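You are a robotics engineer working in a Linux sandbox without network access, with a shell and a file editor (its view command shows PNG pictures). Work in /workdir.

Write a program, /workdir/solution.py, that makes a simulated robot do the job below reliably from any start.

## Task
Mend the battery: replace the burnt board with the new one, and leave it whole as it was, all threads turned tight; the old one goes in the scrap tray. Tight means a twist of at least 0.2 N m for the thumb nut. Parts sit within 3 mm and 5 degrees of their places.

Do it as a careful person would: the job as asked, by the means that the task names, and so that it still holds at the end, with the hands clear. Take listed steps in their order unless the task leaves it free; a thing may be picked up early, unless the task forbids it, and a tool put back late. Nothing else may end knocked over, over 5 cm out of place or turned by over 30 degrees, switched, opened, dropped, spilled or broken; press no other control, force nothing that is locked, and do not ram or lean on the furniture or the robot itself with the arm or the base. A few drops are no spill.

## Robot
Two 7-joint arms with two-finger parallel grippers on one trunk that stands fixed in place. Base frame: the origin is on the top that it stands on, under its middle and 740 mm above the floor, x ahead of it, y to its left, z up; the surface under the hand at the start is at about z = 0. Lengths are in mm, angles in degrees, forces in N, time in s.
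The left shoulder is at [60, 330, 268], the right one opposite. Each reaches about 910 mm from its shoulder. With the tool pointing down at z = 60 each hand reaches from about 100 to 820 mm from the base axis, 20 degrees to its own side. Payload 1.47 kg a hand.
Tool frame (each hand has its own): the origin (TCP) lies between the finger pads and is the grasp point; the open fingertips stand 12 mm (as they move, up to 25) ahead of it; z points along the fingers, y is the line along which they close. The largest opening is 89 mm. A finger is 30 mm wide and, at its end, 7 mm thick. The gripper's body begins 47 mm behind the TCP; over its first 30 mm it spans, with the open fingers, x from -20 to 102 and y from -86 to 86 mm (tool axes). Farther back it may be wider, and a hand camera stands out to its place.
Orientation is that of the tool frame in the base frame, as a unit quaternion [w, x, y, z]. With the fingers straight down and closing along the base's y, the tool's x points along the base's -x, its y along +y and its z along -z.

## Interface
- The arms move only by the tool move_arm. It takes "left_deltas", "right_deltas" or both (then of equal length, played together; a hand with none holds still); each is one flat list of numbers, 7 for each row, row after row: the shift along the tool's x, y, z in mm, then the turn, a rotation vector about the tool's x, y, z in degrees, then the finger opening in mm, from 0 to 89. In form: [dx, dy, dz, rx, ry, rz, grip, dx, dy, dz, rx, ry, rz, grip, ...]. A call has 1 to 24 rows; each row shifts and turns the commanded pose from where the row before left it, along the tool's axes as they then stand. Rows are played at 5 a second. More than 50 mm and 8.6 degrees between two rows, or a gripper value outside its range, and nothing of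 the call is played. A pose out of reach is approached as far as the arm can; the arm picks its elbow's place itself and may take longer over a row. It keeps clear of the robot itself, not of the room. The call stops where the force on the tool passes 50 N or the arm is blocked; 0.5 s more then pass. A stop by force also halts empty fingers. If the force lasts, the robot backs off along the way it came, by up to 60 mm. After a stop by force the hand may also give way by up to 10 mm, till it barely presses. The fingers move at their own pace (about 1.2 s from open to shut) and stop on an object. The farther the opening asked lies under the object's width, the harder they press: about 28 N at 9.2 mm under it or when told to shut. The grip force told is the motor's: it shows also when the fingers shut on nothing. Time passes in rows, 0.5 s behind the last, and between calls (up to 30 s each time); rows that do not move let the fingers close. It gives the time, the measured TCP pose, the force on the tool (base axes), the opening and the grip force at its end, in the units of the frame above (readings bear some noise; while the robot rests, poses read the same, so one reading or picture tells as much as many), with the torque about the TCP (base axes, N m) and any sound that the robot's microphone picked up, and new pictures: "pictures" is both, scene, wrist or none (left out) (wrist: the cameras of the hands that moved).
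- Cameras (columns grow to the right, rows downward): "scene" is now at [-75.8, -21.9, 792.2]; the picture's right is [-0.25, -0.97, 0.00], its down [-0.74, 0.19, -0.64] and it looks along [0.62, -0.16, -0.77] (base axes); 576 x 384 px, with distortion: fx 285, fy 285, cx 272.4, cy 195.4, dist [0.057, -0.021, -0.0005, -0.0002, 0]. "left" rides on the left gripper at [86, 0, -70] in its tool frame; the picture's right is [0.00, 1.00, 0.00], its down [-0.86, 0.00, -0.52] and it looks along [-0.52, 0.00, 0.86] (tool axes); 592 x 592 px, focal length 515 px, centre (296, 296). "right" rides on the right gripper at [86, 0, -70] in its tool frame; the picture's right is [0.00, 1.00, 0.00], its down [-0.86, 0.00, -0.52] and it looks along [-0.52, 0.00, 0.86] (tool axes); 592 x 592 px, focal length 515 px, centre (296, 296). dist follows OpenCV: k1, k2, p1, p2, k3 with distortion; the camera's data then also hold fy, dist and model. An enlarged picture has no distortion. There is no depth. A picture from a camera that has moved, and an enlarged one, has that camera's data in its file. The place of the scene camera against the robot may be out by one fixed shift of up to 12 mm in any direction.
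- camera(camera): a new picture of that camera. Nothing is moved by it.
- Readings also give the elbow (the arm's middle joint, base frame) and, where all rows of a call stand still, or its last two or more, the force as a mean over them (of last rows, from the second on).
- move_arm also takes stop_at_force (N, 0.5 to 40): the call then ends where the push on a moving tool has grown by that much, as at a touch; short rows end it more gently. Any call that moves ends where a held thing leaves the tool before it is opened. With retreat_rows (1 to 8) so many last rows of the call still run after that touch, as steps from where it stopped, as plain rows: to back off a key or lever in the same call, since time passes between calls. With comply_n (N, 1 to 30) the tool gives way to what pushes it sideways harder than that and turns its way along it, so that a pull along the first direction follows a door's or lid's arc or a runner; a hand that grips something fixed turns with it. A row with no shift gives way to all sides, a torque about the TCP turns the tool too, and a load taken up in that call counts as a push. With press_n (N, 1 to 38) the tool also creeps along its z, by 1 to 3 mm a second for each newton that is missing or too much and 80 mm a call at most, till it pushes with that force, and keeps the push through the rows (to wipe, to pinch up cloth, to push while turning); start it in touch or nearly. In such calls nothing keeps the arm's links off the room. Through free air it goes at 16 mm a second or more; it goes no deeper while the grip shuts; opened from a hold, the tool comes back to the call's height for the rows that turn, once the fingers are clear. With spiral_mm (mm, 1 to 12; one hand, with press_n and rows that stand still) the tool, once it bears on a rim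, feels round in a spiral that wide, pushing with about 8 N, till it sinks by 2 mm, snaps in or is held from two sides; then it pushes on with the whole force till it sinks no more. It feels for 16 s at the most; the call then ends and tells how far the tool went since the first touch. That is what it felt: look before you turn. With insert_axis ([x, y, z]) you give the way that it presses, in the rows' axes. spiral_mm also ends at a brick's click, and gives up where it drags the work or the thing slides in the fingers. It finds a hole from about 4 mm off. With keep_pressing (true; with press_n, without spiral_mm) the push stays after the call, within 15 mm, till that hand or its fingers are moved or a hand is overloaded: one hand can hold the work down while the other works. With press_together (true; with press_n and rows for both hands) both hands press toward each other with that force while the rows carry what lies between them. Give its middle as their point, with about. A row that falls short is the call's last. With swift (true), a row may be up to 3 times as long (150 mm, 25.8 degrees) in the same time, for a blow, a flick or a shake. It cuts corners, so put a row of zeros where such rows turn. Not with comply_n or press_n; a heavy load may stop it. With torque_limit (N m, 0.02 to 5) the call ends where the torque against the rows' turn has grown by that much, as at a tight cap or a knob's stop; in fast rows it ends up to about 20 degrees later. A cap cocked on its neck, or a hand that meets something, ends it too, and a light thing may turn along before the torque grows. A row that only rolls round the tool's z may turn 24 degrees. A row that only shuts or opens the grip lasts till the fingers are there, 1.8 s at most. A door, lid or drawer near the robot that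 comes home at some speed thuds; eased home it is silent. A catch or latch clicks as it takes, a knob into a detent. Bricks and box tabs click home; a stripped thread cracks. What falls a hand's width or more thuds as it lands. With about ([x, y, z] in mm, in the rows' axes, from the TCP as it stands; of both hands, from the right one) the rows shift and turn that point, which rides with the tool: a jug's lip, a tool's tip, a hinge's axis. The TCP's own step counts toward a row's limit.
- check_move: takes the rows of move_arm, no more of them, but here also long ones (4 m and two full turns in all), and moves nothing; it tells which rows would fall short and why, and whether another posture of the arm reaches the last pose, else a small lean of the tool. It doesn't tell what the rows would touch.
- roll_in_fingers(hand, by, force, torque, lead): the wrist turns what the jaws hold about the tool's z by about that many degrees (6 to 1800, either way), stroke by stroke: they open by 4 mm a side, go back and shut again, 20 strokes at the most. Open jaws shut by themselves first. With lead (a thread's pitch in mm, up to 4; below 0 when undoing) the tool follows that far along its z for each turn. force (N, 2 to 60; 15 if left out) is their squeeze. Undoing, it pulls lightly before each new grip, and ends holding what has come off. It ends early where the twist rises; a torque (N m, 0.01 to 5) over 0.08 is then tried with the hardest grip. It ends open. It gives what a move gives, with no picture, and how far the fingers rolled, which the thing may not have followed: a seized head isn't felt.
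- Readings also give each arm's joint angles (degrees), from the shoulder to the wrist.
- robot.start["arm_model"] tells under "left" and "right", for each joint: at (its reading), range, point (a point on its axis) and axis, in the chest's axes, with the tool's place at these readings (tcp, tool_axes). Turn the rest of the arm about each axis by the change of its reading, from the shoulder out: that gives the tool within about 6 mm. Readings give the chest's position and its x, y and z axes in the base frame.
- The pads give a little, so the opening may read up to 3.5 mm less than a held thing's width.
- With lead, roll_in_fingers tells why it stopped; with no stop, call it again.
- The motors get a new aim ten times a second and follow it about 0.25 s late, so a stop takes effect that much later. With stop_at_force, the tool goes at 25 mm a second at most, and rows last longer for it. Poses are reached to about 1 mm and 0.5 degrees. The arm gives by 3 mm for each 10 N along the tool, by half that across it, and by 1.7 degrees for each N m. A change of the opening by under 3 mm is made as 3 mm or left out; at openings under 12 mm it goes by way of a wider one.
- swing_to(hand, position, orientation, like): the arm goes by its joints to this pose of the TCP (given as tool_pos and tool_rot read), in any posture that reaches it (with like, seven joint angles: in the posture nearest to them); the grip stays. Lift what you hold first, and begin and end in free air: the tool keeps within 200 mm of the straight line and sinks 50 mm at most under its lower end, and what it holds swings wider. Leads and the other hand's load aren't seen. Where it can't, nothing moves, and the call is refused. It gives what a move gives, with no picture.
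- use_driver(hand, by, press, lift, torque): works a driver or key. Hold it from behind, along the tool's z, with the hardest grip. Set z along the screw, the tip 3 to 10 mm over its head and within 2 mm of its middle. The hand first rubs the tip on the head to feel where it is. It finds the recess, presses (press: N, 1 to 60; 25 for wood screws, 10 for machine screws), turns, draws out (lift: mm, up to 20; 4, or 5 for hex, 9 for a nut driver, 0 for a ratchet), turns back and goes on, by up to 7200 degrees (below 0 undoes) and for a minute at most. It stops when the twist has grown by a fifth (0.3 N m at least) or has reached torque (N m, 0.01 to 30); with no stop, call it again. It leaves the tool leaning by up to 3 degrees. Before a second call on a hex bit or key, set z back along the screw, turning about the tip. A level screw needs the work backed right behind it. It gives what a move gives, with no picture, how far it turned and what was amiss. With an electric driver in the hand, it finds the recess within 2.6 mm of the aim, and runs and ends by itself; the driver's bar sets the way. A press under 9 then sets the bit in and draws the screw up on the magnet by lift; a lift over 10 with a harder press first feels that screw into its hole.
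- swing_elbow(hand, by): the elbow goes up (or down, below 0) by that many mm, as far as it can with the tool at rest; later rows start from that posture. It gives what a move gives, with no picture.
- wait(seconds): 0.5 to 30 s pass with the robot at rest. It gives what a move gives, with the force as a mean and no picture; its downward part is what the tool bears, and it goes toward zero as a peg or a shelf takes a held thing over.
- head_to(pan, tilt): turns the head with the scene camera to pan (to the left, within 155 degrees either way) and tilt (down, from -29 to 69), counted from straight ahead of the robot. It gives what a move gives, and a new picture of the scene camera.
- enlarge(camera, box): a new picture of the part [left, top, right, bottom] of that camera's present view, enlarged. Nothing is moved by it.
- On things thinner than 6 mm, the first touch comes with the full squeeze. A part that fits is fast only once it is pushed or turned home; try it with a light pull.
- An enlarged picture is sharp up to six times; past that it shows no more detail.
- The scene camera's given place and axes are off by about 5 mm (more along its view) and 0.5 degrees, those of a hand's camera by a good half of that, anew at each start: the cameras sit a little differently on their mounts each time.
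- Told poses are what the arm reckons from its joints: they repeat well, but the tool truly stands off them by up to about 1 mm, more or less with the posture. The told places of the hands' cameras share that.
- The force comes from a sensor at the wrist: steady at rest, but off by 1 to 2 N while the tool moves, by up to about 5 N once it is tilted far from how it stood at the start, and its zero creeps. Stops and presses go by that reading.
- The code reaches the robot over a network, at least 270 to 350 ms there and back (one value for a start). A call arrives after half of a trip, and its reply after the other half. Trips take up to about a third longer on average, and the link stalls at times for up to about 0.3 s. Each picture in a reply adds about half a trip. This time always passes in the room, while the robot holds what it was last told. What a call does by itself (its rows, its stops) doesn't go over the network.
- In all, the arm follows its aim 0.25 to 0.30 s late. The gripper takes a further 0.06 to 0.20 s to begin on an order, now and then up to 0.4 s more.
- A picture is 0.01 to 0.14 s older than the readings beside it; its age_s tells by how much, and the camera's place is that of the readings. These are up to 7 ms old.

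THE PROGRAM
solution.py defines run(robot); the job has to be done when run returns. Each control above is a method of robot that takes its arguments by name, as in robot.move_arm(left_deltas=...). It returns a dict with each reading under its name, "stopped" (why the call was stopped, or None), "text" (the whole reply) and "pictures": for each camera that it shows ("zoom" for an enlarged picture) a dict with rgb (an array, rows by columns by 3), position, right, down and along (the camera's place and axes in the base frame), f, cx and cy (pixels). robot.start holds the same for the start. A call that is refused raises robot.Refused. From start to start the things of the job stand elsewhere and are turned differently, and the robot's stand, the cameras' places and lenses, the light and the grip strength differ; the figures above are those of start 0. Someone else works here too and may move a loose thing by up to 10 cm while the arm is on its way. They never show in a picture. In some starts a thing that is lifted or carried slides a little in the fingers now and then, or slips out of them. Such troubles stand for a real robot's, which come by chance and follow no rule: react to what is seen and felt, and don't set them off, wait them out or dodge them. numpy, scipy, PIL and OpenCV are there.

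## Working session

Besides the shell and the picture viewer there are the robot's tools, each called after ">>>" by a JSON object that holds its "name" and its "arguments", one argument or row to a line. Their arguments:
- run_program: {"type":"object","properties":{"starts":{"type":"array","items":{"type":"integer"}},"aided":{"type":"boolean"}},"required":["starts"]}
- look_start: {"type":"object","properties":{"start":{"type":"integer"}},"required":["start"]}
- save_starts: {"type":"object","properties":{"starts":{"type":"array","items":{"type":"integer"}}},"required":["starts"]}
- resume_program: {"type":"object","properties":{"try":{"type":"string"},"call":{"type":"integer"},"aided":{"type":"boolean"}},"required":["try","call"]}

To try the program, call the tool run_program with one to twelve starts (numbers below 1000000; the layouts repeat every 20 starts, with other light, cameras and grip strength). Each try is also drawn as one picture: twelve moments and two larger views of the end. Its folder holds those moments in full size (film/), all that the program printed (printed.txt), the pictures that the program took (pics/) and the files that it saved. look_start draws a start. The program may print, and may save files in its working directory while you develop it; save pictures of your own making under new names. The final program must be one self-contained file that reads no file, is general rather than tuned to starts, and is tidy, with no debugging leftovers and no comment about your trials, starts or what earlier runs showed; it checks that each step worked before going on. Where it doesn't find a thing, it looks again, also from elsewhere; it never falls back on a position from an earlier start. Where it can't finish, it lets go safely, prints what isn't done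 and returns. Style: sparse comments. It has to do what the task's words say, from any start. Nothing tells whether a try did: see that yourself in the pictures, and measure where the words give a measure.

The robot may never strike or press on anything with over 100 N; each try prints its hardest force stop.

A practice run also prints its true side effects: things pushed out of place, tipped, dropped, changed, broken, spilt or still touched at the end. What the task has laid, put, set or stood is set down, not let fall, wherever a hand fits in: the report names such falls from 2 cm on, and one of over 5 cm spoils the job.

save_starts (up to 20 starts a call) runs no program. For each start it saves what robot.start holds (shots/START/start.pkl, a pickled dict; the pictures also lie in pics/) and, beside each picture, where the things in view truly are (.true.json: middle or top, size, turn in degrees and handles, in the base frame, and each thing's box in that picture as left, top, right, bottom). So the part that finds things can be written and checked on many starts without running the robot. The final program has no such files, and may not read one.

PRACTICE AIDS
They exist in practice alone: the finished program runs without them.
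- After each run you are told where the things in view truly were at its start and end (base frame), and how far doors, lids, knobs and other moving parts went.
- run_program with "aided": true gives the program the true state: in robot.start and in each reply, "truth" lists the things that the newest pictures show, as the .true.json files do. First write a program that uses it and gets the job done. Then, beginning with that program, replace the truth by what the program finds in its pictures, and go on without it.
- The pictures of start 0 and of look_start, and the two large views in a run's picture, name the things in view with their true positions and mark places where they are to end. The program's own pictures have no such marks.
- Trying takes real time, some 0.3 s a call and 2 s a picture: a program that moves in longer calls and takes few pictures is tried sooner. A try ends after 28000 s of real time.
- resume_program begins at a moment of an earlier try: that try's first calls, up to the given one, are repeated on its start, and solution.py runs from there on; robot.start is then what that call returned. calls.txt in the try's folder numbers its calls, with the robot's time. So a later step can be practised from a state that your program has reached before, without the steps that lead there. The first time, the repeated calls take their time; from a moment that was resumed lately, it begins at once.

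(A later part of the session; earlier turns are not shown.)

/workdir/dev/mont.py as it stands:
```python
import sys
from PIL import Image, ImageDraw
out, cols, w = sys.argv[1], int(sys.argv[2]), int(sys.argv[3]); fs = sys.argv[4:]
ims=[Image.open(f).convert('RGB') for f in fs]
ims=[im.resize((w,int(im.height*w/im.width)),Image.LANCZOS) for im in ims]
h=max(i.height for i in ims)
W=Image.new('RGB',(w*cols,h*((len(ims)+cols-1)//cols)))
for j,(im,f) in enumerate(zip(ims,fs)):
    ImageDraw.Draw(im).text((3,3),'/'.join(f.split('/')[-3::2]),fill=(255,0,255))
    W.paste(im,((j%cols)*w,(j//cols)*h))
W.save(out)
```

```bash
cd /workdir; cat dev/g_job.py; cat dev/spy.py dev/build.sh dev/brief.sh dev/show.sh
```

```text
# ---------------------------------------------------------------- the job

NUT_GRIP_Z = HATCH_TOP + 2.5 + TIP
NUT_WIDTH, NUT_OPEN, NUT_SHUT = NUT_GRIPS[0].width, NUT_GRIPS[0].opening, 13.0
THREAD_START = 78.0  # height of a nut that has sunk onto its stud
PITCH = 1.0
TIGHT = 0.22
TRAY_ROOM = (69, 44)
ELBOW_ROOM = 250.0  # an arm that stands nearer to the bench's frame is only folded up


class Job(Handler):
    def __init__(self, robot):
        super().__init__(robot)
        self.seat = flat(BAY_X, 0, BOARD_SEAT, 0)
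        self.lid = flat(BAY_X, 0, PACK_TOP, 0)
        self.rolls = {}

    def steps(self):
        bench = self.bench
        nuts = list(zip(bench.nuts, STUDS_X))
        return [
            ("find the things", self.survey),
            ("measure the pack", self.measure_pack),
            *[("take off a thumb nut", partial(self.remove_nut, *nut)) for nut in nuts],
            ("take off the hatch", partial(self.carry, bench.hatch)),
            ("put the burnt board in the scrap tray", partial(self.carry, bench.old, self.scrap_goals())),
            ("fit the new board", partial(self.carry, bench.new, [Goal(0, bench.pack, self.seat)])),
            ("fit the hatch", partial(self.carry, bench.hatch, [Goal(0, bench.pack, self.lid)])),
            *[("screw a thumb nut on tight", partial(self.fit_nut, *nut)) for nut in nuts],
            ("check the closed pack", self.inspect),
        ]

    def scrap_goals(self):
        goals = []
        for x, y, yaw in itertools.product((0, -15, 15), (0, -10, 10), range(0, 360, 10)):
            place = flat(x, y, TRAY_FLOOR, yaw)
            spare = (TRAY_ROOM - abs(apply(place, self.bench.old.hull)[:, :2])).min()
            if spare >= 0:
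                goals.append(Goal((18 - spare) / 10, self.bench.tray, place))
        return goals

    def survey(self):
        bench, start = self.bench, self.robot.start["pictures"]
        views = [View(start[arm.side], arm) for arm in self.arms] + [View(start["scene"]), self.overview((380, 0))]
        for arm in self.arms:
            arm.follow([at_height(arm.aim, max(arm.aim[2, 3], 370))])
        sought = [bench.leaflet, bench.tray, bench.new]
        for arm, least in zip([None] + self.arms, (0.65, 0.6, 0.4)):
            if arm:
                views += self.look_round(arm) + [self.overview((380, 150 * arm.sign))]
            if bench.pack.pose is not None or self.spot(bench.pack, views, least):
                bench.map(views)
                sought = [thing for thing in sought if not self.spot(thing, views, least)]
            if not sought:
                break
        else:
            raise Missing(bench.pack if bench.pack.pose is None else sought[0])
        self.workers = [arm for arm in self.arms if bench.to_back(arm.shoulder) > ELBOW_ROOM] or self.arms
        log("   back", bench.back, [arm.side for arm in self.workers])  # dbg
        self.lay_out_pack()

    def lay_out_pack(self):
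        bench = self.bench
        bench.hatch.pose, bench.old.pose = bench.pack.pose @ self.lid, bench.pack.pose @ self.seat
        for nut, x in zip(bench.nuts, STUDS_X):
            nut.pose = bench.pack.pose @ flat(x, 0, HATCH_TOP, 0)

    def measure_pack(self):
        arms = sorted(self.workers, key=lambda arm: -sum(self.stud_strain(arm, x) for x in STUDS_X))
        fitters = [arm for arm in arms if self.calibrate(arm)]
        if not fitters:
            raise Trouble("the pack can't be measured")
        for thing in self.bench.things:
            thing.fitters = fitters

    def calibrate(self, arm):
        """Find the pack's pose and the hand camera's true mounting from views all round."""
        pack, views = self.bench.pack, []
        self.use(arm)
        arm.opening = WIDE
        side = np.sign(arm.present_roll() or 1)
        for x, z, roll in ((10, 240, 110), (-50, 180, 105), (110, 180, 35), (-30, 180, -35), (90, 180, -105),
                           (30, 220, -70), (30, 220, 0), (30, 220, 70)):
            if len(views) < 5 and self.travel(arm, arm.posed(apply(pack.pose, (x, 0, z)), roll * side)):
                views.append(arm.look())
        if len(views) < 4:
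            return False
        T, _ = search(CLOSED_PACK, views[:1], pack.pose[:2, 3], 60, 0.0, 2.5)
        T, _ = fit(CLOSED_PACK, views[:1], T, (8, 8, 4, 1, 1, 3), (16, 10, 6))
        T, agree = fit(CLOSED_PACK, views, flat(*T[:2, 3], 0, yaw_of(T)), (8, 8, 0.3, 0.05, 0.05, 3),
                       (30, 20, 12, 7, 4, 3), (4, 4, 4, 0.7, 0.7, 0.7))
        log("   calibrated", arm.side, show(T), "%.2f" % agree, arm.mount[:3, 3], turn_of(arm.mount))  # dbg
        if agree < 0.6:
            arm.mount = np.eye(4)
            return False
        pack.pose = flat(*T[:2, 3], 0, yaw_of(T))
        self.lay_out_pack()
        self.bench.map(views)
        return True

    # ---- thumb nuts

    def over_stud(self, arm, x, z, roll):
        return arm.posed(apply(self.bench.pack.pose, (x, 0, z)), roll)

    def stud_strain(self, arm, x):
        return min(20, self.bench.strain(arm, self.over_stud(arm, x, NUT_GRIP_Z, 0)))

    def choose_stroke(self, nut, x):
        """Go above a stud with the arm that suits it, and choose the widest stroke that its wrist can make."""
        for arm in sorted(nut.fitters, key=lambda arm: self.stud_strain(arm, x) + CHANGE_COST * (arm is not self.active)):
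            self.use(arm)
            arm.opening = 60.0
            for low, rows in ((-120, 10), (-150, 10), (-90, 10), (-95, 8), (-145, 6), (0, 6), (-70, 6)):
                rolls = low + ROLL_STEP * np.arange(rows + 1)
                stroke = [self.over_stud(arm, x, NUT_GRIP_Z, roll) for roll in rolls[::-1]]
                if (min(self.bench.room(apply(T, HAND)) for T in stroke) > 15
                        and self.travel(arm, raised(stroke[0], HOVER), stroke)):
                    nut.fitters, self.rolls[x] = [arm], rolls
                    return arm, rolls
        raise Trouble("there is no room to turn a thumb nut")

    def unscrew(self, nut, x):
        arm, rolls = self.choose_stroke(nut, x)
        self.check_pack(arm.look(), PACK._replace(rims=PACK.rims + shifted(NUT.rims, (x, 0, HATCH_TOP))))
        arm.opening = NUT_OPEN
        arm.follow([self.over_stud(arm, x, NUT_GRIP_Z + 22, rolls[-1])])
        if arm.feel(raised(arm.aim, -22), 4, 8):
            raise Trouble("the fingers don't get round a thumb nut")
        lead, zero, z = PITCH * np.ptp(rolls) / 360, arm.force[2], NUT_GRIP_Z
        for stroke in range(int(14 * PITCH / lead)):
            poses = [self.over_stud(arm, x, z, roll) for roll in rolls]
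            back = poses[:1] + poses if stroke else []
            openings = [arm.opening] + [NUT_OPEN] * len(poses) if stroke else []
            openings += [NUT_SHUT if stroke > 1 else 0.0] * (len(poses) + 1)
            stopped = arm.play(back + poses[::-1] + [raised(poses[0], 2.6)], openings)
            if stopped or abs(arm.gap - NUT_WIDTH) > 2.5:
                raise Trouble("a thumb nut can't be turned")
            z = min(z + lead, NUT_GRIP_Z + 6.5)
            if arm.force[2] - zero > -2.5 and not arm.feel(raised(arm.aim, 8), 2, 5):
                arm.held, arm.grip = nut, NUT_GRIPS[0]
                nut.pose = arm.tool @ inv(arm.grip.pose)
                return
        raise Trouble("a thumb nut doesn't come off")

    def remove_nut(self, nut, x):
        self.unscrew(nut, x)
        self.carry(nut)

    def fit_nut(self, nut, x):
        goals = [Goal(0, self.bench.pack, flat(x, 0, THREAD_START, yaw)) for yaw in range(0, 360, 30)]
        self.carry(nut, goals, partial(self.screw_on, x))

    def start_thread(self, arm, x):
        """Set the held nut on its stud and turn it until the thread holds it."""
        nut, pack, rolls = arm.held, self.bench.pack, self.rolls[x]
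        yaw = yaw_of(self.over_stud(arm, x, NUT_GRIP_Z, rolls[0])) - yaw_of(arm.grip.pose) - yaw_of(pack.pose)
        goal = self.bring_over(arm, [Goal(0, pack, flat(x, 0, THREAD_START, yaw))])
        if goal is None:
            return False
        for count, shift in enumerate(NUDGES[:1] + NUDGES):
            place = goal.pose @ pose(apply(flat(0, 0, 0, yaw_of(arm.grip.pose)), shift))
            arm.follow([raised(place @ arm.grip.pose, 9)])
            if count < 2 or count % 3 == 0:
                self.check_grip(arm, arm.look())
            arm.settle(raised(place @ arm.grip.pose, 7))
            zero = arm.force[2]
            arm.feel(raised(arm.aim, -9), 1.0)
            log("   nut", shift, "height %.2f" % nut.pose[2, 3])  # dbg
            if nut.pose[2, 3] < (THREAD_START + STUD_TOP) / 2 and self.first_turn(arm, x, zero):
                return True
        arm.follow([raised(arm.aim, 50)])
        return False

    def first_turn(self, arm, x, zero):
        """One stroke from the start of the thread, undone again unless a light pull shows that it holds."""
        place = raised(arm.aim, -0.8) @ inv(arm.grip.pose)
        turns, first = np.arange(0, np.ptp(self.rolls[x]), 8.2), arm.present_roll()
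        helix = [place @ flat(0, 0, -PITCH * turn / 360, -turn) @ arm.grip.pose for turn in turns]
        if not arm.play(helix, torque_limit=0.15):
            arm.play([raised(helix[-1], 3.4)] * 3)
            holds = arm.force[2] - zero < -2.5
            arm.play(helix[-1:])
            if holds:
                return True
        arm.play(helix[:np.searchsorted(turns, arm.present_roll() - first) + 1][::-1])
        return False

    def screw_on(self, x, arm, goals):
        nut, rolls = arm.held, self.rolls[x]
        if not self.start_thread(arm, x):
            return False
        arm.held = None
        arm.fingers(NUT_OPEN)
        lead, z = PITCH * np.ptp(rolls) / 360, NUT_GRIP_Z + 4.5
        arm.follow([self.over_stud(arm, x, z, rolls[-1])])
        for stroke in range(int(10 * PITCH / lead)):
            poses = [self.over_stud(arm, x, z, roll) for roll in rolls]
            arm.play(poses[::-1] + poses[:1], [NUT_OPEN] * len(poses) + [NUT_SHUT])
            if abs(arm.gap - NUT_WIDTH) > 2.5:
                arm.fingers(NUT_OPEN)
                arm.follow([raised(arm.aim, HOVER)])
                raise Missing(nut)
            if arm.play(poses[1:], torque_limit=0.15):
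                break
            z = max(z - lead, NUT_GRIP_Z)
        log("   strokes", stroke + 2, "turns", (stroke + 2) * lead)  # dbg
        self.tighten(arm, x)
        arm.follow([raised(arm.aim, 45)])
        nut.pose = self.bench.pack.pose @ flat(x, 0, HATCH_TOP, 0)
        if not self.seated(nut, arm.look()):
            raise Trouble("a thumb nut is tight but doesn't sit on the hatch")
        return True

    def tighten(self, arm, x):
        """Turn on in small steps with the hardest grip until the wrist feels the twist that is asked."""
        rolls = self.rolls[x]
        for attempt in range(6):
            arm.fingers(NUT_OPEN)
            first = np.clip(arm.present_roll() - 20, rolls[0], rolls[-1] - 60)
            arm.follow([self.over_stud(arm, x, NUT_GRIP_Z, first)])
            zero, twists = arm.twist, []
            arm.fingers(0.0)
            for roll in first + np.arange(4, 60, 4):
                arm.play([self.over_stud(arm, x, NUT_GRIP_Z, roll)])
                twists.append(arm.twist - zero)
            arm.fingers(NUT_OPEN)
            log("   twists", np.array(twists))  # dbg
            if max(twists) >= TIGHT + 0.02 * max(0, 2 - attempt):
                return
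        raise Trouble("a thumb nut doesn't get tight")

    def seated(self, nut, view):
        T, agree = fit(NUT, [view], nut.pose, (0.2, 0.2, 4, 0.2, 0.2, 0.01), (16, 10, 6, 3))
        log("   seated", (inv(nut.pose) @ T)[:3, 3], "%.2f" % agree)  # dbg
        return agree > 0.4 and apart(nut.pose, T)[0] < 2.5

    def inspect(self):
        arm, pack = self.active, self.bench.pack
        arm.opening = WIDE
        if self.travel(arm, arm.posed(apply(pack.pose, (BAY_X, 0, 240)), np.clip(arm.present_roll(), -110, 110))):
            _, agree = fit(CLOSED_PACK, [arm.look()], pack.pose, LEVEL)
            log("   closed", "%.2f" % agree)  # dbg
            if agree < 0.5:
                raise Trouble("the pack doesn't look whole")

    def withdraw(self):
        """Set down whatever is held and take the hands clear."""
        for arm in self.arms:
            with contextlib.suppress(Trouble, self.robot.Refused):
                if arm.held and not self.put(arm, self.bench.spots(arm.held)) and arm.held:
                    arm.feel(at_height(arm.aim, 20), 3)
                    self.let_go(arm)
            with contextlib.suppress(Trouble, self.robot.Refused):
                if not arm.held:
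                    arm.fingers(max(arm.gap + 7, arm.opening) if arm.gap < 80 else WIDE)
                    arm.follow([at_height(arm.aim, max(arm.aim[2, 3], 250))])


def run(robot):
    robot = Spy(robot)  # dbg
    job = Job(robot)
    steps = job.steps()
    for done, (name, step) in enumerate(steps):
        log("==", name)  # dbg
        try:
            step()
        except (Trouble, robot.Refused) as trouble:
            log(traceback.format_exc())  # dbg
            print(f"Stopped: {trouble}. Not done: " + "; ".join(name for name, _ in steps[done:]) + ".")
            break
    else:
        print("The new board is in, the pack is closed with both nuts tight, and the burnt board is in the tray.")
    job.withdraw()


_log = open("log.txt", "w")
np.set_printoptions(precision=2, suppress=True, linewidth=250)
def log(*a): _log.write(" ".join(str(x) for x in a) + "\n"); _log.flush()
import traceback
def show(T): return "(%.1f %.1f %.1f|%.1f %.1f)" % (*T[:3, 3], yaw_of(T), tilt_of(T))
class Spy:
    def __init__(s, robot):
        s._r = robot; s.start = robot.start; s.Refused = robot.Refused; s.n = 0; s.truth = robot.start.get("truth", []); s.last = None
    def __getattr__(s, name):
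        def call(**k):
            s.n += 1
            try: r = getattr(s._r, name)(**k)
            except s.Refused as e: log("#%d %s REFUSED %s" % (s.n, name, str(e)[:200])); raise
            s.truth = r.get("truth", s.truth)
            side = "left" if ("left_deltas" in k or k.get("hand") == "left" or k.get("camera") == "left") else "right"
            opts = {a: b for a, b in k.items() if "deltas" not in a and a != "hand"}
            extra = " / ".join(l for l in r["text"].split("\n") if not l.startswith(("left_", "right_", "chest", "head pan", "clock", "left joints", "right joints", "stops so far")))
            extra = extra.replace("; the commanded pose now lies on the row's line, as far along as the tool got", "").replace("the force on the tool changed by as much as was asked", "TOUCH")
            t = ""
            if side + "_tool_pos" in r and name != "camera":
                w, x, y, z = r[side + "_tool_rot"]; R = Rotation.from_quat([x, y, z, w]).as_matrix()
                d = k.get(side + "_deltas", [])
                t = "t%.0f n%d g%s p%s yaw%.1f tilt%.1f q%s F%s Mz%.2f gap%.1f/%.0f" % (r["clock"], len(d) // 7, d[-1] if d else "", r[side + "_tool_pos"], np.degrees(np.arctan2(R[1, 0], R[0, 0])), tilt_of(R), [int(v) for v in r[side + "_joint angles"]], r[side + "_force"], r[side + "_moment"][2], r[side + "_finger_gap"], r[side + "_grip_force"])
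            if name == "check_move": log("#%d check %s %s" % (s.n, side[0].upper(), "ok" if "fall short" not in r["text"] else extra[:330])); return r
            log("#%d %s %s %s %s %s" % (s.n, name[:5], side[0].upper(), opts or "", t.replace(", ", ","), extra[:260]))
            cur = {str((x["name"][:7], x["centre"], x["yaw"], x["tilt"])).replace(" ", "").replace(".0", "").replace("'", "") for x in s.truth if "centre" in x}
            if s.last is not None and cur - s.last: log("      T", *sorted(cur - s.last))
            s.last = cur if s.last is None else cur | {c for c in s.last if c[:8] not in {d[:8] for d in cur}}
            return r
        return call
#!/bin/bash
# build.sh dev [extra.py] | final
cd /workdir
if [ "$1" = final ]; then cat dev/a_geom.py dev/b_arm.py dev/c_view.py dev/d_shapes.py dev/e_bench.py dev/f_handle.py dev/g_job.py | grep -v '# dbg$' > solution.py
else cat dev/a_geom.py dev/spy.py dev/b_arm.py dev/c_view.py dev/d_shapes.py dev/e_bench.py dev/f_handle.py dev/g_job.py $2 > solution.py; fi
python3 -m py_compile solution.py && wc -l solution.py
#!/bin/bash
# brief.sh run [from-step-regex] : decisions, failed checks and unexpected stops, each with the last call number
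awk '/^#/{n=$1} /^#[0-9]+ check . ok/{next} /^#[0-9]+ check/{print substr($0,1,170); next} /^#/{ if ($0 ~ /stopped|REFUSED|heard|sound|left the/ && $0 !~ /TOUCH|torque_limit/) print substr($0,1,330); next} /^      T/{next} /^   sight/{next} /^    ~|^  File|^Traceback|^$/{next} {print n, substr($0,1,200)}' /workdir/runs/$1*/log.txt | tr -s ' ' | sed -n "/${2:-.}/,\$p"
#!/bin/bash
# show.sh log from to : compact view, truth appended to the call's line
sed -E 's/ q\[[^]]*\]//; s/ tilt0\.[0-9]//; s/move_ //; s/\(right hand\)|\(left hand\)//' $1 | awk -v a=$2 -v b=$3 '/^#/{n=substr($1,2)+0} n>=a&&n<=b{ if ($1=="T") printf " %s", $0; else printf "\n%s", $0 }' | tr -s ' ' | cut -c1-${4:-200}
```

```bash
cd /workdir; dev/brief.sh 018_start17 | cut -c1-220 | head -120
```

```text
 == find the things
#3 spot pack 0.87 (268.0 -128.0 0.0|-89.9 0.0)
#3 spot leaflet 0.63 (468.0 -112.0 0.0|-96.1 0.0)
#3 spot scrap tray 0.16 (692.0 -224.0 0.0|0.0 0.0)
#3 spot new board 0.88 (216.3 229.7 0.0|25.5 0.0)
#16 spot leaflet 0.82 (460.0 -112.0 0.0|-96.1 0.0)
#16 spot scrap tray 0.17 (772.0 -240.0 0.0|0.0 0.0)
#29 spot scrap tray 0.82 (180.0 -480.0 0.0|76.4 0.0)
#29 back 470.89525249827597 ['left', 'right']
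#29 == measure the pack
#46 calibrated right (259.8 -138.7 -0.0|-89.9 0.1) 0.88 [ 1.57 0.33 -3.26] [-0.11 -0.04 0.04]
#63 calibrated left (259.6 -140.0 0.0|-90.0 0.1) 0.88 [-1.4 0.02 6.35] [-0.03 0.07 0.06]
#63 == take off a thumb nut
#66 pack (259.5 -140.1 -0.0|-90.2 0.0) 0.92
#82 move_ L t193 n11 g13.0 p[181.2,24.0,114.1] yaw12.1 tilt0.1 q[63,-16,5,154,2,42,78] F[-0.6,-0.4,0.4] Mz0.00 gap12.5/0 stopped in row 8 (left hand): the held thing left the tool; the commanded pose is now the measured 
#82 MISSING thumb nut
#86 seen thumb nut 0.16 (239.7 -48.1 0.0|0.0 0.0)
#89 seen thumb nut 0.42 (247.5 -30.9 68.0|-0.1 0.0)
#92 seen thumb nut 0.16 (247.8 -25.1 68.0|0.0 0.0)
#95 seen thumb nut 0.52 (254.9 -58.4 68.0|-0.0 0.0)
#96 spot thumb nut 0.98 (636.0 -276.0 0.0|0.0 0.0)
#96 way thumb nut right 4.6 grip -60/0 (180.0 60.0 0.0|179.8 0.0) rolls 53 -47 stretch 502 332 z 350
#101 seen thumb nut 0.00 False
#101 MISSING thumb nut
#105 seen thumb nut 0.00 False
#108 seen thumb nut 0.00 False
#111 seen thumb nut 0.00 False
#114 seen thumb nut 0.00 False
#115 spot thumb nut 0.94 (616.0 -264.0 0.0|0.0 0.0)
#115 way thumb nut right 2.6 grip 0/0 (180.0 60.0 0.0|89.8 0.0) rolls -5 -17 stretch 484 332 z 350
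#118 seen thumb nut 0.00 False
#118 MISSING thumb nut
#122 seen thumb nut 0.00 False
#125 seen thumb nut 0.00 False
#128 seen thumb nut 0.00 False
#131 seen thumb nut 0.00 False
#132 spot thumb nut 0.93 (616.0 -264.0 0.0|0.0 0.0)
#132 way thumb nut right 2.6 grip 0/0 (180.0 60.0 0.0|89.8 0.0) rolls -5 -17 stretch 484 332 z 350
#135 seen thumb nut 0.00 False
#135 MISSING thumb nut
#139 seen thumb nut 0.00 False
#142 seen thumb nut 0.00 False
#145 seen thumb nut 0.00 False
#148 seen thumb nut 0.00 False
#149 spot thumb nut 0.94 (616.0 -264.0 0.0|0.0 0.0)
#149 way thumb nut right 2.6 grip 0/0 (180.0 60.0 0.0|89.8 0.0) rolls -5 -17 stretch 484 332 z 350
#152 seen thumb nut 0.00 False
#152 MISSING thumb nut
#156 seen thumb nut 0.00 False
#159 seen thumb nut 0.00 False
#162 seen thumb nut 0.00 False
#165 seen thumb nut 0.00 False
#166 spot thumb nut 0.94 (616.0 -264.0 0.0|0.0 0.0)
#166 way thumb nut right 2.6 grip 0/0 (180.0 60.0 0.0|89.8 0.0) rolls -5 -17 stretch 484 332 z 350
#169 seen thumb nut 0.00 False
#169 MISSING thumb nut
#173 seen thumb nut 0.00 False
#176 seen thumb nut 0.00 False
#179 seen thumb nut 0.00 False
#182 seen thumb nut 0.00 False
#183 spot thumb nut 0.94 (616.0 -264.0 0.0|0.0 0.0)
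#183 way thumb nut right 2.6 grip 0/0 (180.0 60.0 0.0|89.8 0.0) rolls -5 -17 stretch 484 332 z 350
#186 seen thumb nut 0.00 False
#186 MISSING thumb nut
#190 seen thumb nut 0.00 False
#193 seen thumb nut 0.00 False
#196 seen thumb nut 0.00 False
#199 seen thumb nut 0.00 False
#200 spot thumb nut 0.94 (616.0 -264.0 0.0|0.0 0.0)
#200 way thumb nut right 2.6 grip 0/0 (180.0 60.0 0.0|89.8 0.0) rolls -5 -17 stretch 484 332 z 350
#203 seen thumb nut 0.00 False
#203 MISSING thumb nut
#207 seen thumb nut 0.00 False
#210 seen thumb nut 0.00 False
#213 seen thumb nut 0.00 False
#216 seen thumb nut 0.00 False
#217 spot thumb nut 0.93 (616.0 -264.0 0.0|0.0 0.0)
#217 step()
#217 self.carry(nut)
#217 raise Trouble(f"the {thing.name} doesn't stay in the fingers or doesn't go to its place")
#217 <run_path>.Trouble: the thumb nut doesn't stay in the fingers or doesn't go to its place
```

```bash
cd /workdir; dev/brief.sh 018_start5 | cut -c1-220 | head -150
```

```text
 == find the things
#3 spot pack 0.90 (540.0 -40.0 0.0|0.0 0.0)
#3 spot leaflet 0.68 (692.0 208.0 0.0|14.0 0.0)
#3 spot scrap tray 0.74 (860.0 -120.0 0.0|152.8 0.0)
#3 spot new board 0.87 (285.7 -91.0 0.0|50.9 0.0)
#3 back 470.0 ['right']
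#3 == measure the pack
#20 calibrated right (539.6 -39.9 0.0|-0.0 0.1) 0.94 [-2.9 -0.02 -2.54] [-0.11 -0.03 -0.02]
#20 == take off a thumb nut
#23 pack (539.4 -40.1 -0.1|-0.2 0.0) 0.94
#41 in hand thumb nut [ 0.16 -0.05 1.65] [ 0.12 -0.02 0. ] 0.94 1 (539.7 -160.5 69.9|-90.2 0.2)
#44 put thumb nut [0. 0. 0.] height 0.05
#48 seen thumb nut 0.92 (540.5 -160.4 0.0|0.0 0.0)
#48 == take off a thumb nut
#51 pack (539.1 -40.3 -0.0|0.1 0.0) 0.82
#69 in hand thumb nut [-0.59 0.1 1.71] [-0.09 -0.12 -0. ] 0.92 1 (460.3 -159.9 70.1|-89.8 0.3)
#74 put thumb nut [0. 0. 0.] height -0.09
#78 seen thumb nut 0.90 (459.6 -159.4 0.1|0.0 0.0)
#78 == take off the hatch
#78 way hatch right 1.4 grip 0/0 (620.0 -240.0 0.0|30.1 0.0) rolls 30 -21 stretch 516 491 z 152
#81 seen hatch 0.98 (568.7 -40.6 68.2|-0.0 0.1)
#92 in hand hatch [0.51 0.35 0.05] [-0.33 0.12 -0.13] 0.94 1 (620.3 -240.5 70.0|29.8 0.5)
#94 put hatch [0. 0. 0.] height -0.15
#98 seen hatch 0.99 (620.6 -240.8 -0.1|29.7 0.1)
#98 == put the burnt board in the scrap tray
#98 way burnt board right 7.9 grip 0/35 (846.7 -113.1 4.0|-7.2 0.0) rolls 43 33 stretch 397 621 z 137
#101 seen burnt board 0.85 (568.8 -39.7 50.3|-0.1 0.0)
#112 in hand burnt board [0.16 0.2 0.97] [-0.14 0.92 -0.19] 0.81 1 (807.2 -108.6 62.2|-7.3 1.0)
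#112 seen scrap tray 0.83 (874.7 -125.1 -0.1|150.8 0.2)
#117 put burnt board [0. 0. 0.] height 6.53
#119 in hand burnt board [-0.1 0.17 -5.72] [-0.34 1.3 0.03] 0.81 1 (860.9 -118.1 28.0|-9.4 1.5)
#123 in hand burnt board [-0.1 0.16 -0.95] [-0.31 -1.37 -0.09] 0.81 1 (337.8 99.6 55.0|0.1 1.4)
#128 put burnt board [0. 0. 0.] height -0.05
#132 seen burnt board 0.93 (379.7 99.4 0.7|-0.1 0.0)
#132 way burnt board right 7.0 grip 0/35 (861.6 -117.8 3.9|-9.2 0.2) rolls 74 35 stretch 391 635 z 210
#135 seen burnt board 0.93 (380.1 99.6 0.6|-0.1 0.0)
#146 in hand burnt board [-0.06 0.44 0.08] [-0.31 0.15 -0.18] 0.81 1 (821.6 -111.4 61.1|-9.4 0.3)
#146 seen scrap tray 0.84 (874.5 -125.0 -0.3|150.8 0.0)
#151 put burnt board [0. 0. 0.] height 0.46
#155 seen burnt board 0.93 (860.1 -118.4 4.3|-9.0 0.0)
#155 seen scrap tray 0.98 (874.6 -125.0 -0.1|150.8 0.0)
#155 == fit the new board
#155 way new board right 0.6 grip 0/0 (569.1 -40.2 50.0|0.1 0.0) rolls -4 30 stretch 253 513 z 148
#158 seen new board 0.96 (281.7 -103.4 0.8|53.6 0.0)
#169 in hand new board [ 0.81 0.2 -0.23] [-0.27 -0.31 -0.11] 0.93 1 (568.5 -39.9 119.2|0.0 0.5)
#169 pack (538.7 -40.4 0.3|-0.0 0.1) 0.99
#174 put new board [0. 0. 0.] height 0.37
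#178 seen new board 0.97 (569.4 -40.1 50.2|-0.0 0.0)
#178 pack (539.0 -40.2 0.1|-0.0 0.1) 0.96
#178 == fit the hatch
#178 way hatch right 0.0 grip 0/0 (569.0 -40.2 68.0|-0.0 0.0) rolls -21 30 stretch 492 515 z 156
#181 seen hatch 0.99 (620.6 -240.9 0.0|29.8 0.1)
#192 in hand hatch [-0.42 0.51 -0.18] [-0.48 0.2 -0.15] 0.92 1 (566.8 -39.0 137.7|-0.0 0.6)
#192 pack (539.0 -40.2 0.0|-0.0 0.0) 0.00
#197 put hatch [0. 0. 0.] height 0.12
#201 seen hatch 0.97 (569.1 -40.7 68.1|0.0 0.1)
#201 pack (539.0 -40.4 0.5|-0.0 0.1) 1.00
#201 == screw a thumb nut on tight
#201 way thumb nut right 0.0 grip 0/0 (499.0 -40.3 78.0|-0.0 0.0) rolls 110 33 stretch 433 458 z 158
#204 seen thumb nut 0.96 (540.5 -160.5 -0.0|0.0 0.0)
#214 in hand thumb nut [ 0.5 -0.1 0.13] [-0.19 -0.56 -0. ] 0.93 1 (497.5 -39.6 148.8|153.5 0.5)
#214 pack (539.2 -40.3 -0.2|0.0 0.0) 0.71
#216 in hand thumb nut [-0.1 -0.18 0.25] [-0.28 -0.48 -0. ] 0.89 1 (498.1 -40.1 88.3|153.5 0.3)
#221 nut [0. 0. 0.] height 78.48
#245 strokes 10 turns 6.638888888888888
#263 twists [0.08 0.01 0.2 0.31 0.22 0.2 0.17 0.13 0.09 0.1 0.22 0.33 0.26 0.21]
#265 seated [-0.1 -0.08 0.13] 0.96
#265 == screw a thumb nut on tight
#265 way thumb nut right 0.0 grip 0/0 (639.2 -40.2 78.0|0.0 0.0) rolls 113 27 stretch 358 578 z 156
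#269 seen thumb nut 0.90 (459.8 -159.3 0.1|0.0 0.0)
#277 move_ R t612 n2 g13.2 p[459.2,-158.9,82.1] yaw-89.7 tilt0.5 q[95,23,-72,133,32,43,89] F[-0.4,-0.1,-0.1] Mz0.00 gap12.8/0 stopped in row 2 (right hand): the held thing left the tool; the commanded pose is now the mea
#277 MISSING thumb nut
#281 seen thumb nut 0.98 (512.2 -149.2 -0.0|10.3 0.0)
#281 way thumb nut right 0.0 grip 0/0 (639.2 -40.2 78.0|0.0 0.0) rolls 111 27 stretch 411 578 z 158
#284 seen thumb nut 0.65 (512.5 -147.9 -6.0|6.3 10.6)
#284 step()
#284 self.carry(nut, goals, partial(self.screw_on, x))
#284 way = self.take(thing, final)
#284 way = self.approach(thing, goals)
#284 raise Trouble(f"no hand can bring the {thing.name} to its place")
#284 <run_path>.Trouble: no hand can bring the thumb nut to its place
```

```bash
cd /workdir; ls runs/018_start5/pics | tail -8; ls runs/018_start17/pics | head -40; dev/show.sh runs/018_start5/log.txt 269 290 260; echo; dev/show.sh runs/018_start17/log.txt 76 96 260
```

```text
308_right.json
308_right.png
312_right.json
312_right.png
325_right.json
325_right.png
328_right.json
328_right.png
000_left.json
000_left.png
000_right.json
000_right.png
000_scene.json
000_scene.png
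001_scene.json
001_scene.png
007_left.json
007_left.png
011_left.json
011_left.png
015_left.json
015_left.png
019_left.json
019_left.png
020_scene.json
020_scene.png
024_right.json
024_right.png
028_right.json
028_right.png
032_right.json
032_right.png
036_right.json
036_right.png
037_scene.json
037_scene.png
043_right.json
043_right.png
047_right.json
047_right.png
051_right.json
051_right.png
054_right.json
054_right.png
058_right.json
058_right.png
065_left.json
065_left.png

#269 R {'pictures': 'wrist'} t599 n1 g60.0 p[459.4,-159.4,97.0] yaw-89.7 F[-0.5,-0.2,-0.1] Mz0.00 gap60.0/0 
 sight thumb nut 0.0 like 1.00 (459.8 -159.3 0.1|0.0 0.0) 0.90
 sight thumb nut 0.0 like 1.00 (460.3 -161.1 2.7|0.0 2.0) 0.96
 seen thumb nut 0.90 (459.8 -159.3 0.1|0.0 0.0)
#270 R t601 n2 g36.0 p[459.2,-159.1,63.1] yaw-89.7 F[-0.5,-0.3,-0.1] Mz0.01 gap36.0/0 
#271 R t602 n2 g36.0 p[460.1,-158.8,63.1] yaw-89.7 F[-0.6,-0.3,-0.2] Mz-0.01 gap36.0/0 
#272 R t603 n2 g36.0 p[460.2,-159.9,63.1] yaw-90.2 F[-0.4,0.0,0.0] Mz0.00 gap36.0/0 
#273 R t604 n2 g36.0 p[458.7,-158.7,62.9] yaw-89.7 F[-0.3,-0.3,0.0] Mz0.00 gap36.0/0 
#274 R {'stop_at_force': 8} t607 n10 g36.0 p[459.4,-159.9,27.1] yaw-89.7 F[-0.2,-0.4,-0.1] Mz0.01 gap36.0/0 
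#275 R t609 n1 g13.2 p[459.7,-159.5,27.2] yaw-89.7 F[-0.2,-0.1,0.3] Mz0.00 gap25.6/27 T (thumbn,[460,-160,8],-20,0)
#276 R {'stop_at_force': 12} t611 n5 g13.2 p[459.4,-158.9,46.9] yaw-89.7 F[-0.2,-0.1,-0.6] Mz-0.02 gap25.6/28 T (thumbn,[460,-159,27],-20,0)
#277 R t612 n2 g13.2 p[459.2,-158.9,82.1] yaw-89.7 F[-0.4,-0.1,-0.1] Mz0.00 gap12.8/0 stopped in row 2 : the held thing left the tool; the commanded pose is now the measured one T (thumbn,[513,-149,8],149,180)
 MISSING thumb nut
#278 R t613 n2 g89.0 p[459.3,-159.0,121.9] yaw-89.8 F[-0.2,-0.1,0.3] Mz0.00 gap65.2/0 
#279 check R ok
#280 R t616 n6 g89.0 p[459.3,-159.1,240.6] yaw-89.9 F[-0.3,-0.2,-0.2] Mz0.00 gap88.8/0 
#281 R {'pictures': 'wrist'} t617 n1 g89.0 p[459.3,-158.9,240.4] yaw-89.9 F[-0.4,-0.2,-0.1] Mz0.00 gap88.8/0 
 sight thumb nut 0.0 like 1.00 (512.2 -149.2 -0.0|10.3 0.0) 0.98
 sight thumb nut 0.0 like 1.00 (511.4 -151.1 -0.4|-0.3 9.4) 1.00
 sight thumb nut 50.0 like 1.00 (503.4 -166.3 50.0|0.0 0.0) 0.00
 sight thumb nut 50.0 like 1.00 (503.4 -166.3 50.0|0.0 0.0) 0.00
 sight thumb nut 68.0 like 0.73 (430.8 -57.5 68.0|-0.0 0.0) 0.51
 sight thumb nut 68.0 like 0.73 (430.2 -60.1 70.6|-0.1 4.1) 0.51
 seen thumb nut 0.98 (512.2 -149.2 -0.0|10.3 0.0)
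 way thumb nut right 0.0 grip 0/0 (639.2 -40.2 78.0|0.0 0.0) rolls 111 27 stretch 411 578 z 158
#282 check R ok
#283 R t620 n7 g60.0 p[512.2,-148.9,97.0] yaw-89.9 F[-0.4,-0.4,-0.1] Mz-0.02 gap60.0/0 
#284 R {'pictures': 'wrist'} t621 n1 g60.0 p[512.3,-149.0,97.1] yaw-89.9 F[-0.5,-0.3,-0.1] Mz-0.02 gap60.0/0 
 sight thumb nut 0.0 like 1.00 (512.8 -150.9 0.0|-0.1 0.0) 0.54
 sight thumb nut 0.0 like 1.00 (512.5 -147.9 -6.0|6.3 10.6) 0.80
 seen thumb nut 0.65 (512.5 -147.9 -6.0|6.3 10.6)
Traceback (most recent call last):
 File "solution.py", line 1340, in run
 step()
 ~~~~^^
 File "solution.py", line 1225, in fit_nut
 self.carry(nut, goals, partial(self.screw_on, x))
 ~~~~~~~~~~^^^^^^^^^^^^^^^^^^^^^^^^^^^^^^^^^^^^^^^
 File "solution.py", line 1059, in carry
 way = self.take(thing, final)
 File "solution.py", line 962, in take
 way = self.approach(thing, goals)
 File "solution.py", line 945, in approach
 raise Trouble(f"no hand can bring the {thing.name} to its place")
<run_path>.Trouble: no hand can bring the thumb nut to its place

#285 L t624 n1 g89.0 p[238.9,220.5,548.1] yaw-171.7 F[0.0,-0.1,0.4] Mz0.00 gap88.8/0 
#286 L t625 n1 g89.0 p[238.9,220.5,548.1] yaw-171.7 F[0.0,0.0,0.3] Mz0.00 gap88.8/0 
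#287 R t626 n1 g67.0 p[512.2,-149.0,97.1] yaw-89.9 F[-0.5,-0.4,-0.2] Mz-0.02 gap66.8/0 
#288 R t628 n5 g67.0 p[512.0,-149.7,250.6] yaw-89.9 F[-0.3,-0.2,-0.1] Mz-0.01 gap66.8/0 


#76 L t173 n24 g13.0 p[260.3,-99.1,104.4] yaw55.1 F[4.0,-1.2,-3.4] Mz-0.01 gap25.4/23 T (thumbn,[260,-100,85],6,0)
#77 L t179 n24 g13.0 p[260.2,-99.3,105.4] yaw55.0 F[1.4,0.6,-1.1] Mz0.00 gap25.7/23 T (thumbn,[260,-100,85],-114,0)
#78 L {'stop_at_force': 5} t181 n4 g13.0 p[260.1,-99.3,105.5] yaw54.8 F[0.5,0.9,-0.3] Mz0.00 gap25.4/23 stopped in row 3 : TOUCH
#79 L t188 n24 g13.0 p[260.0,-99.3,105.0] yaw54.9 F[1.9,1.6,-0.9] Mz0.00 gap25.7/22 T (thumbn,[259,-100,87],126,0)
#80 L {'stop_at_force': 5} t190 n4 g13.0 p[259.4,-99.9,114.0] yaw54.8 F[-0.2,-0.2,-0.5] Mz0.00 gap25.7/23 T (thumbn,[259,-101,96],126,0)
#81 check L ok
#82 L t193 n11 g13.0 p[181.2,24.0,114.1] yaw12.1 F[-0.6,-0.4,0.4] Mz0.00 gap12.5/0 stopped in row 8 : the held thing left the tool; the commanded pose is now the measured one T (thumbn,[189,-3,13],56,90)
 MISSING thumb nut
#83 L t194 n2 g89.0 p[180.7,24.6,154.3] yaw12.1 F[-0.1,-0.2,0.0] Mz0.00 gap88.9/0 
#84 check L ok
#85 L t197 n5 g89.0 p[181.1,24.5,240.1] yaw12.1 F[-0.1,-0.3,0.0] Mz0.00 gap88.9/0 
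#86 L {'pictures': 'wrist'} t198 n1 g89.0 p[181.0,24.5,239.8] yaw12.1 F[-0.1,-0.2,-0.1] Mz0.01 gap88.9/0 
 sight thumb nut 0.0 like 0.71 (239.7 -48.1 0.0|0.0 0.0) 0.16
 sight thumb nut 0.0 like 0.71 (239.7 -47.8 0.6|0.0 0.4) 0.16
 sight thumb nut 50.0 like 0.75 (247.1 -31.0 50.0|0.0 0.0) 0.00
 sight thumb nut 50.0 like 0.75 (247.1 -31.0 50.0|0.0 0.0) 0.00
 sight thumb nut 68.0 like 0.75 (247.7 -25.2 68.0|0.0 0.0) 0.16
 sight thumb nut 68.0 like 0.75 (247.8 -24.8 71.0|0.0 1.2) 0.18
 seen thumb nut 0.16 (239.7 -48.1 0.0|0.0 0.0)
#87 check L ok
#88 L t203 n17 g89.0 p[181.1,23.9,240.2] yaw-108.1 F[0.1,-0.3,-0.1] Mz0.00 gap88.9/0 
#89 L {'pictures': 'wrist'} t204 n1 g89.0 p[181.1,23.9,240.1] yaw-108.1 F[0.0,-0.2,-0.1] Mz0.00 gap88.9/0 
 sight thumb nut 0.0 like 0.71 (259.9 -19.6 -0.0|-0.0 0.0) 0.24
 sight thumb nut 0.0 like 0.71 (260.6 -19.0 -1.2|-0.0 1.5) 0.26
 sight thumb nut 50.0 like 0.71 (247.1 -27.3 50.0|0.0 0.0) 0.00
 sight thumb nut 50.0 like 0.71 (247.1 -27.3 50.0|0.0 0.0) 0.00
 sight thumb nut 68.0 like 0.71 (247.5 -30.9 68.0|-0.1 0.0) 0.42
 sight thumb nut 68.0 like 0.71 (244.0 -30.5 66.3|-0.2 0.9) 0.28
 seen thumb nut 0.42 (247.5 -30.9 68.0|-0.1 0.0)
#90 check L ok
#91 L t210 n17 g89.0 p[180.7,23.8,240.4] yaw12.3 F[0.1,-0.3,-0.1] Mz0.00 gap88.9/0 
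#92 L {'pictures': 'wrist'} t211 n1 g89.0 p[180.8,23.8,240.3] yaw12.2 F[0.0,-0.4,0.0] Mz0.01 gap88.9/0 
 sight thumb nut 0.0 like 0.71 (239.8 -48.7 -0.0|0.0 0.0) 0.14
 sight thumb nut 0.0 like 0.71 (239.9 -49.3 0.7|0.0 0.3) 0.16
 sight thumb nut 50.0 like 0.75 (247.1 -31.0 50.0|0.0 0.0) 0.00
 sight thumb nut 50.0 like 0.75 (247.1 -31.0 50.0|0.0 0.0) 0.00
 sight thumb nut 68.0 like 0.75 (247.8 -25.1 68.0|0.0 0.0) 0.16
 sight thumb nut 68.0 like 0.75 (247.9 -23.9 71.3|-0.0 1.2) 0.20
 seen thumb nut 0.16 (247.8 -25.1 68.0|0.0 0.0)
#93 check L ok
#94 L t214 n7 g89.0 p[180.6,24.1,379.9] yaw12.1 F[-0.1,-0.3,-0.1] Mz0.00 gap88.9/0 
#95 L {'pictures': 'wrist'} t215 n1 g89.0 p[180.7,24.1,379.6] yaw12.1 F[-0.2,-0.4,-0.2] Mz0.00 gap88.9/0 
 sight thumb nut 0.0 like 0.73 (241.8 -47.0 -0.0|-0.0 0.0) 0.22
 sight thumb nut 0.0 like 0.73 (241.7 -47.0 0.0|0.0 0.7) 0.22
 sight thumb nut 50.0 like 0.75 (247.1 -34.7 50.0|0.0 0.0) 0.00
 sight thumb nut 50.0 like 0.75 (247.1 -34.7 50.0|0.0 0.0) 0.00
 sight thumb nut 68.0 like 0.71 (254.9 -58.4 68.0|-0.0 0.0) 0.52
 sight thumb nut 68.0 like 0.71 (254.8 -58.7 69.4|-0.0 2.9) 0.56
 seen thumb nut 0.52 (254.9 -58.4 68.0|-0.0 0.0)
#96 head_ R {'pan': 5.0570554758862585, 'tilt': 68.0} t217 n0 g p[251.0,-489.8,577.7] yaw-145.0 F[-0.2,0.0,0.0] Mz-0.01 gap88.9/0 
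 spot thumb nut 0.98 (636.0 -276.0 0.0|0.0 0.0)
 way thumb nut right 4.6 grip -60/0 (180.0 60.0 0.0|179.8 0.0) rolls 53 -47 stretch 502 332 z 350
```

```bash
cd /workdir; ls runs/018_start17/pics | grep png | sed -n 26,36p; python3 dev/mont.py tmp/m.png 3 592 runs/018_start5/pics/325_right.png runs/018_start5/pics/328_right.png runs/018_start5/pics/312_right.png $(ls runs/018_start17/pics/*.png | sed -n 25,27p); ls runs/018_start17/pics/*.png | sed -n 25,27p
```

```text
111_left.png
115_left.png
118_left.png
121_left.png
123_scene.png
128_right.png
133_right.png
136_right.png
140_right.png
143_right.png
144_scene.png
runs/018_start17/pics/084_left.png
runs/018_start17/pics/111_left.png
runs/018_start17/pics/115_left.png
```

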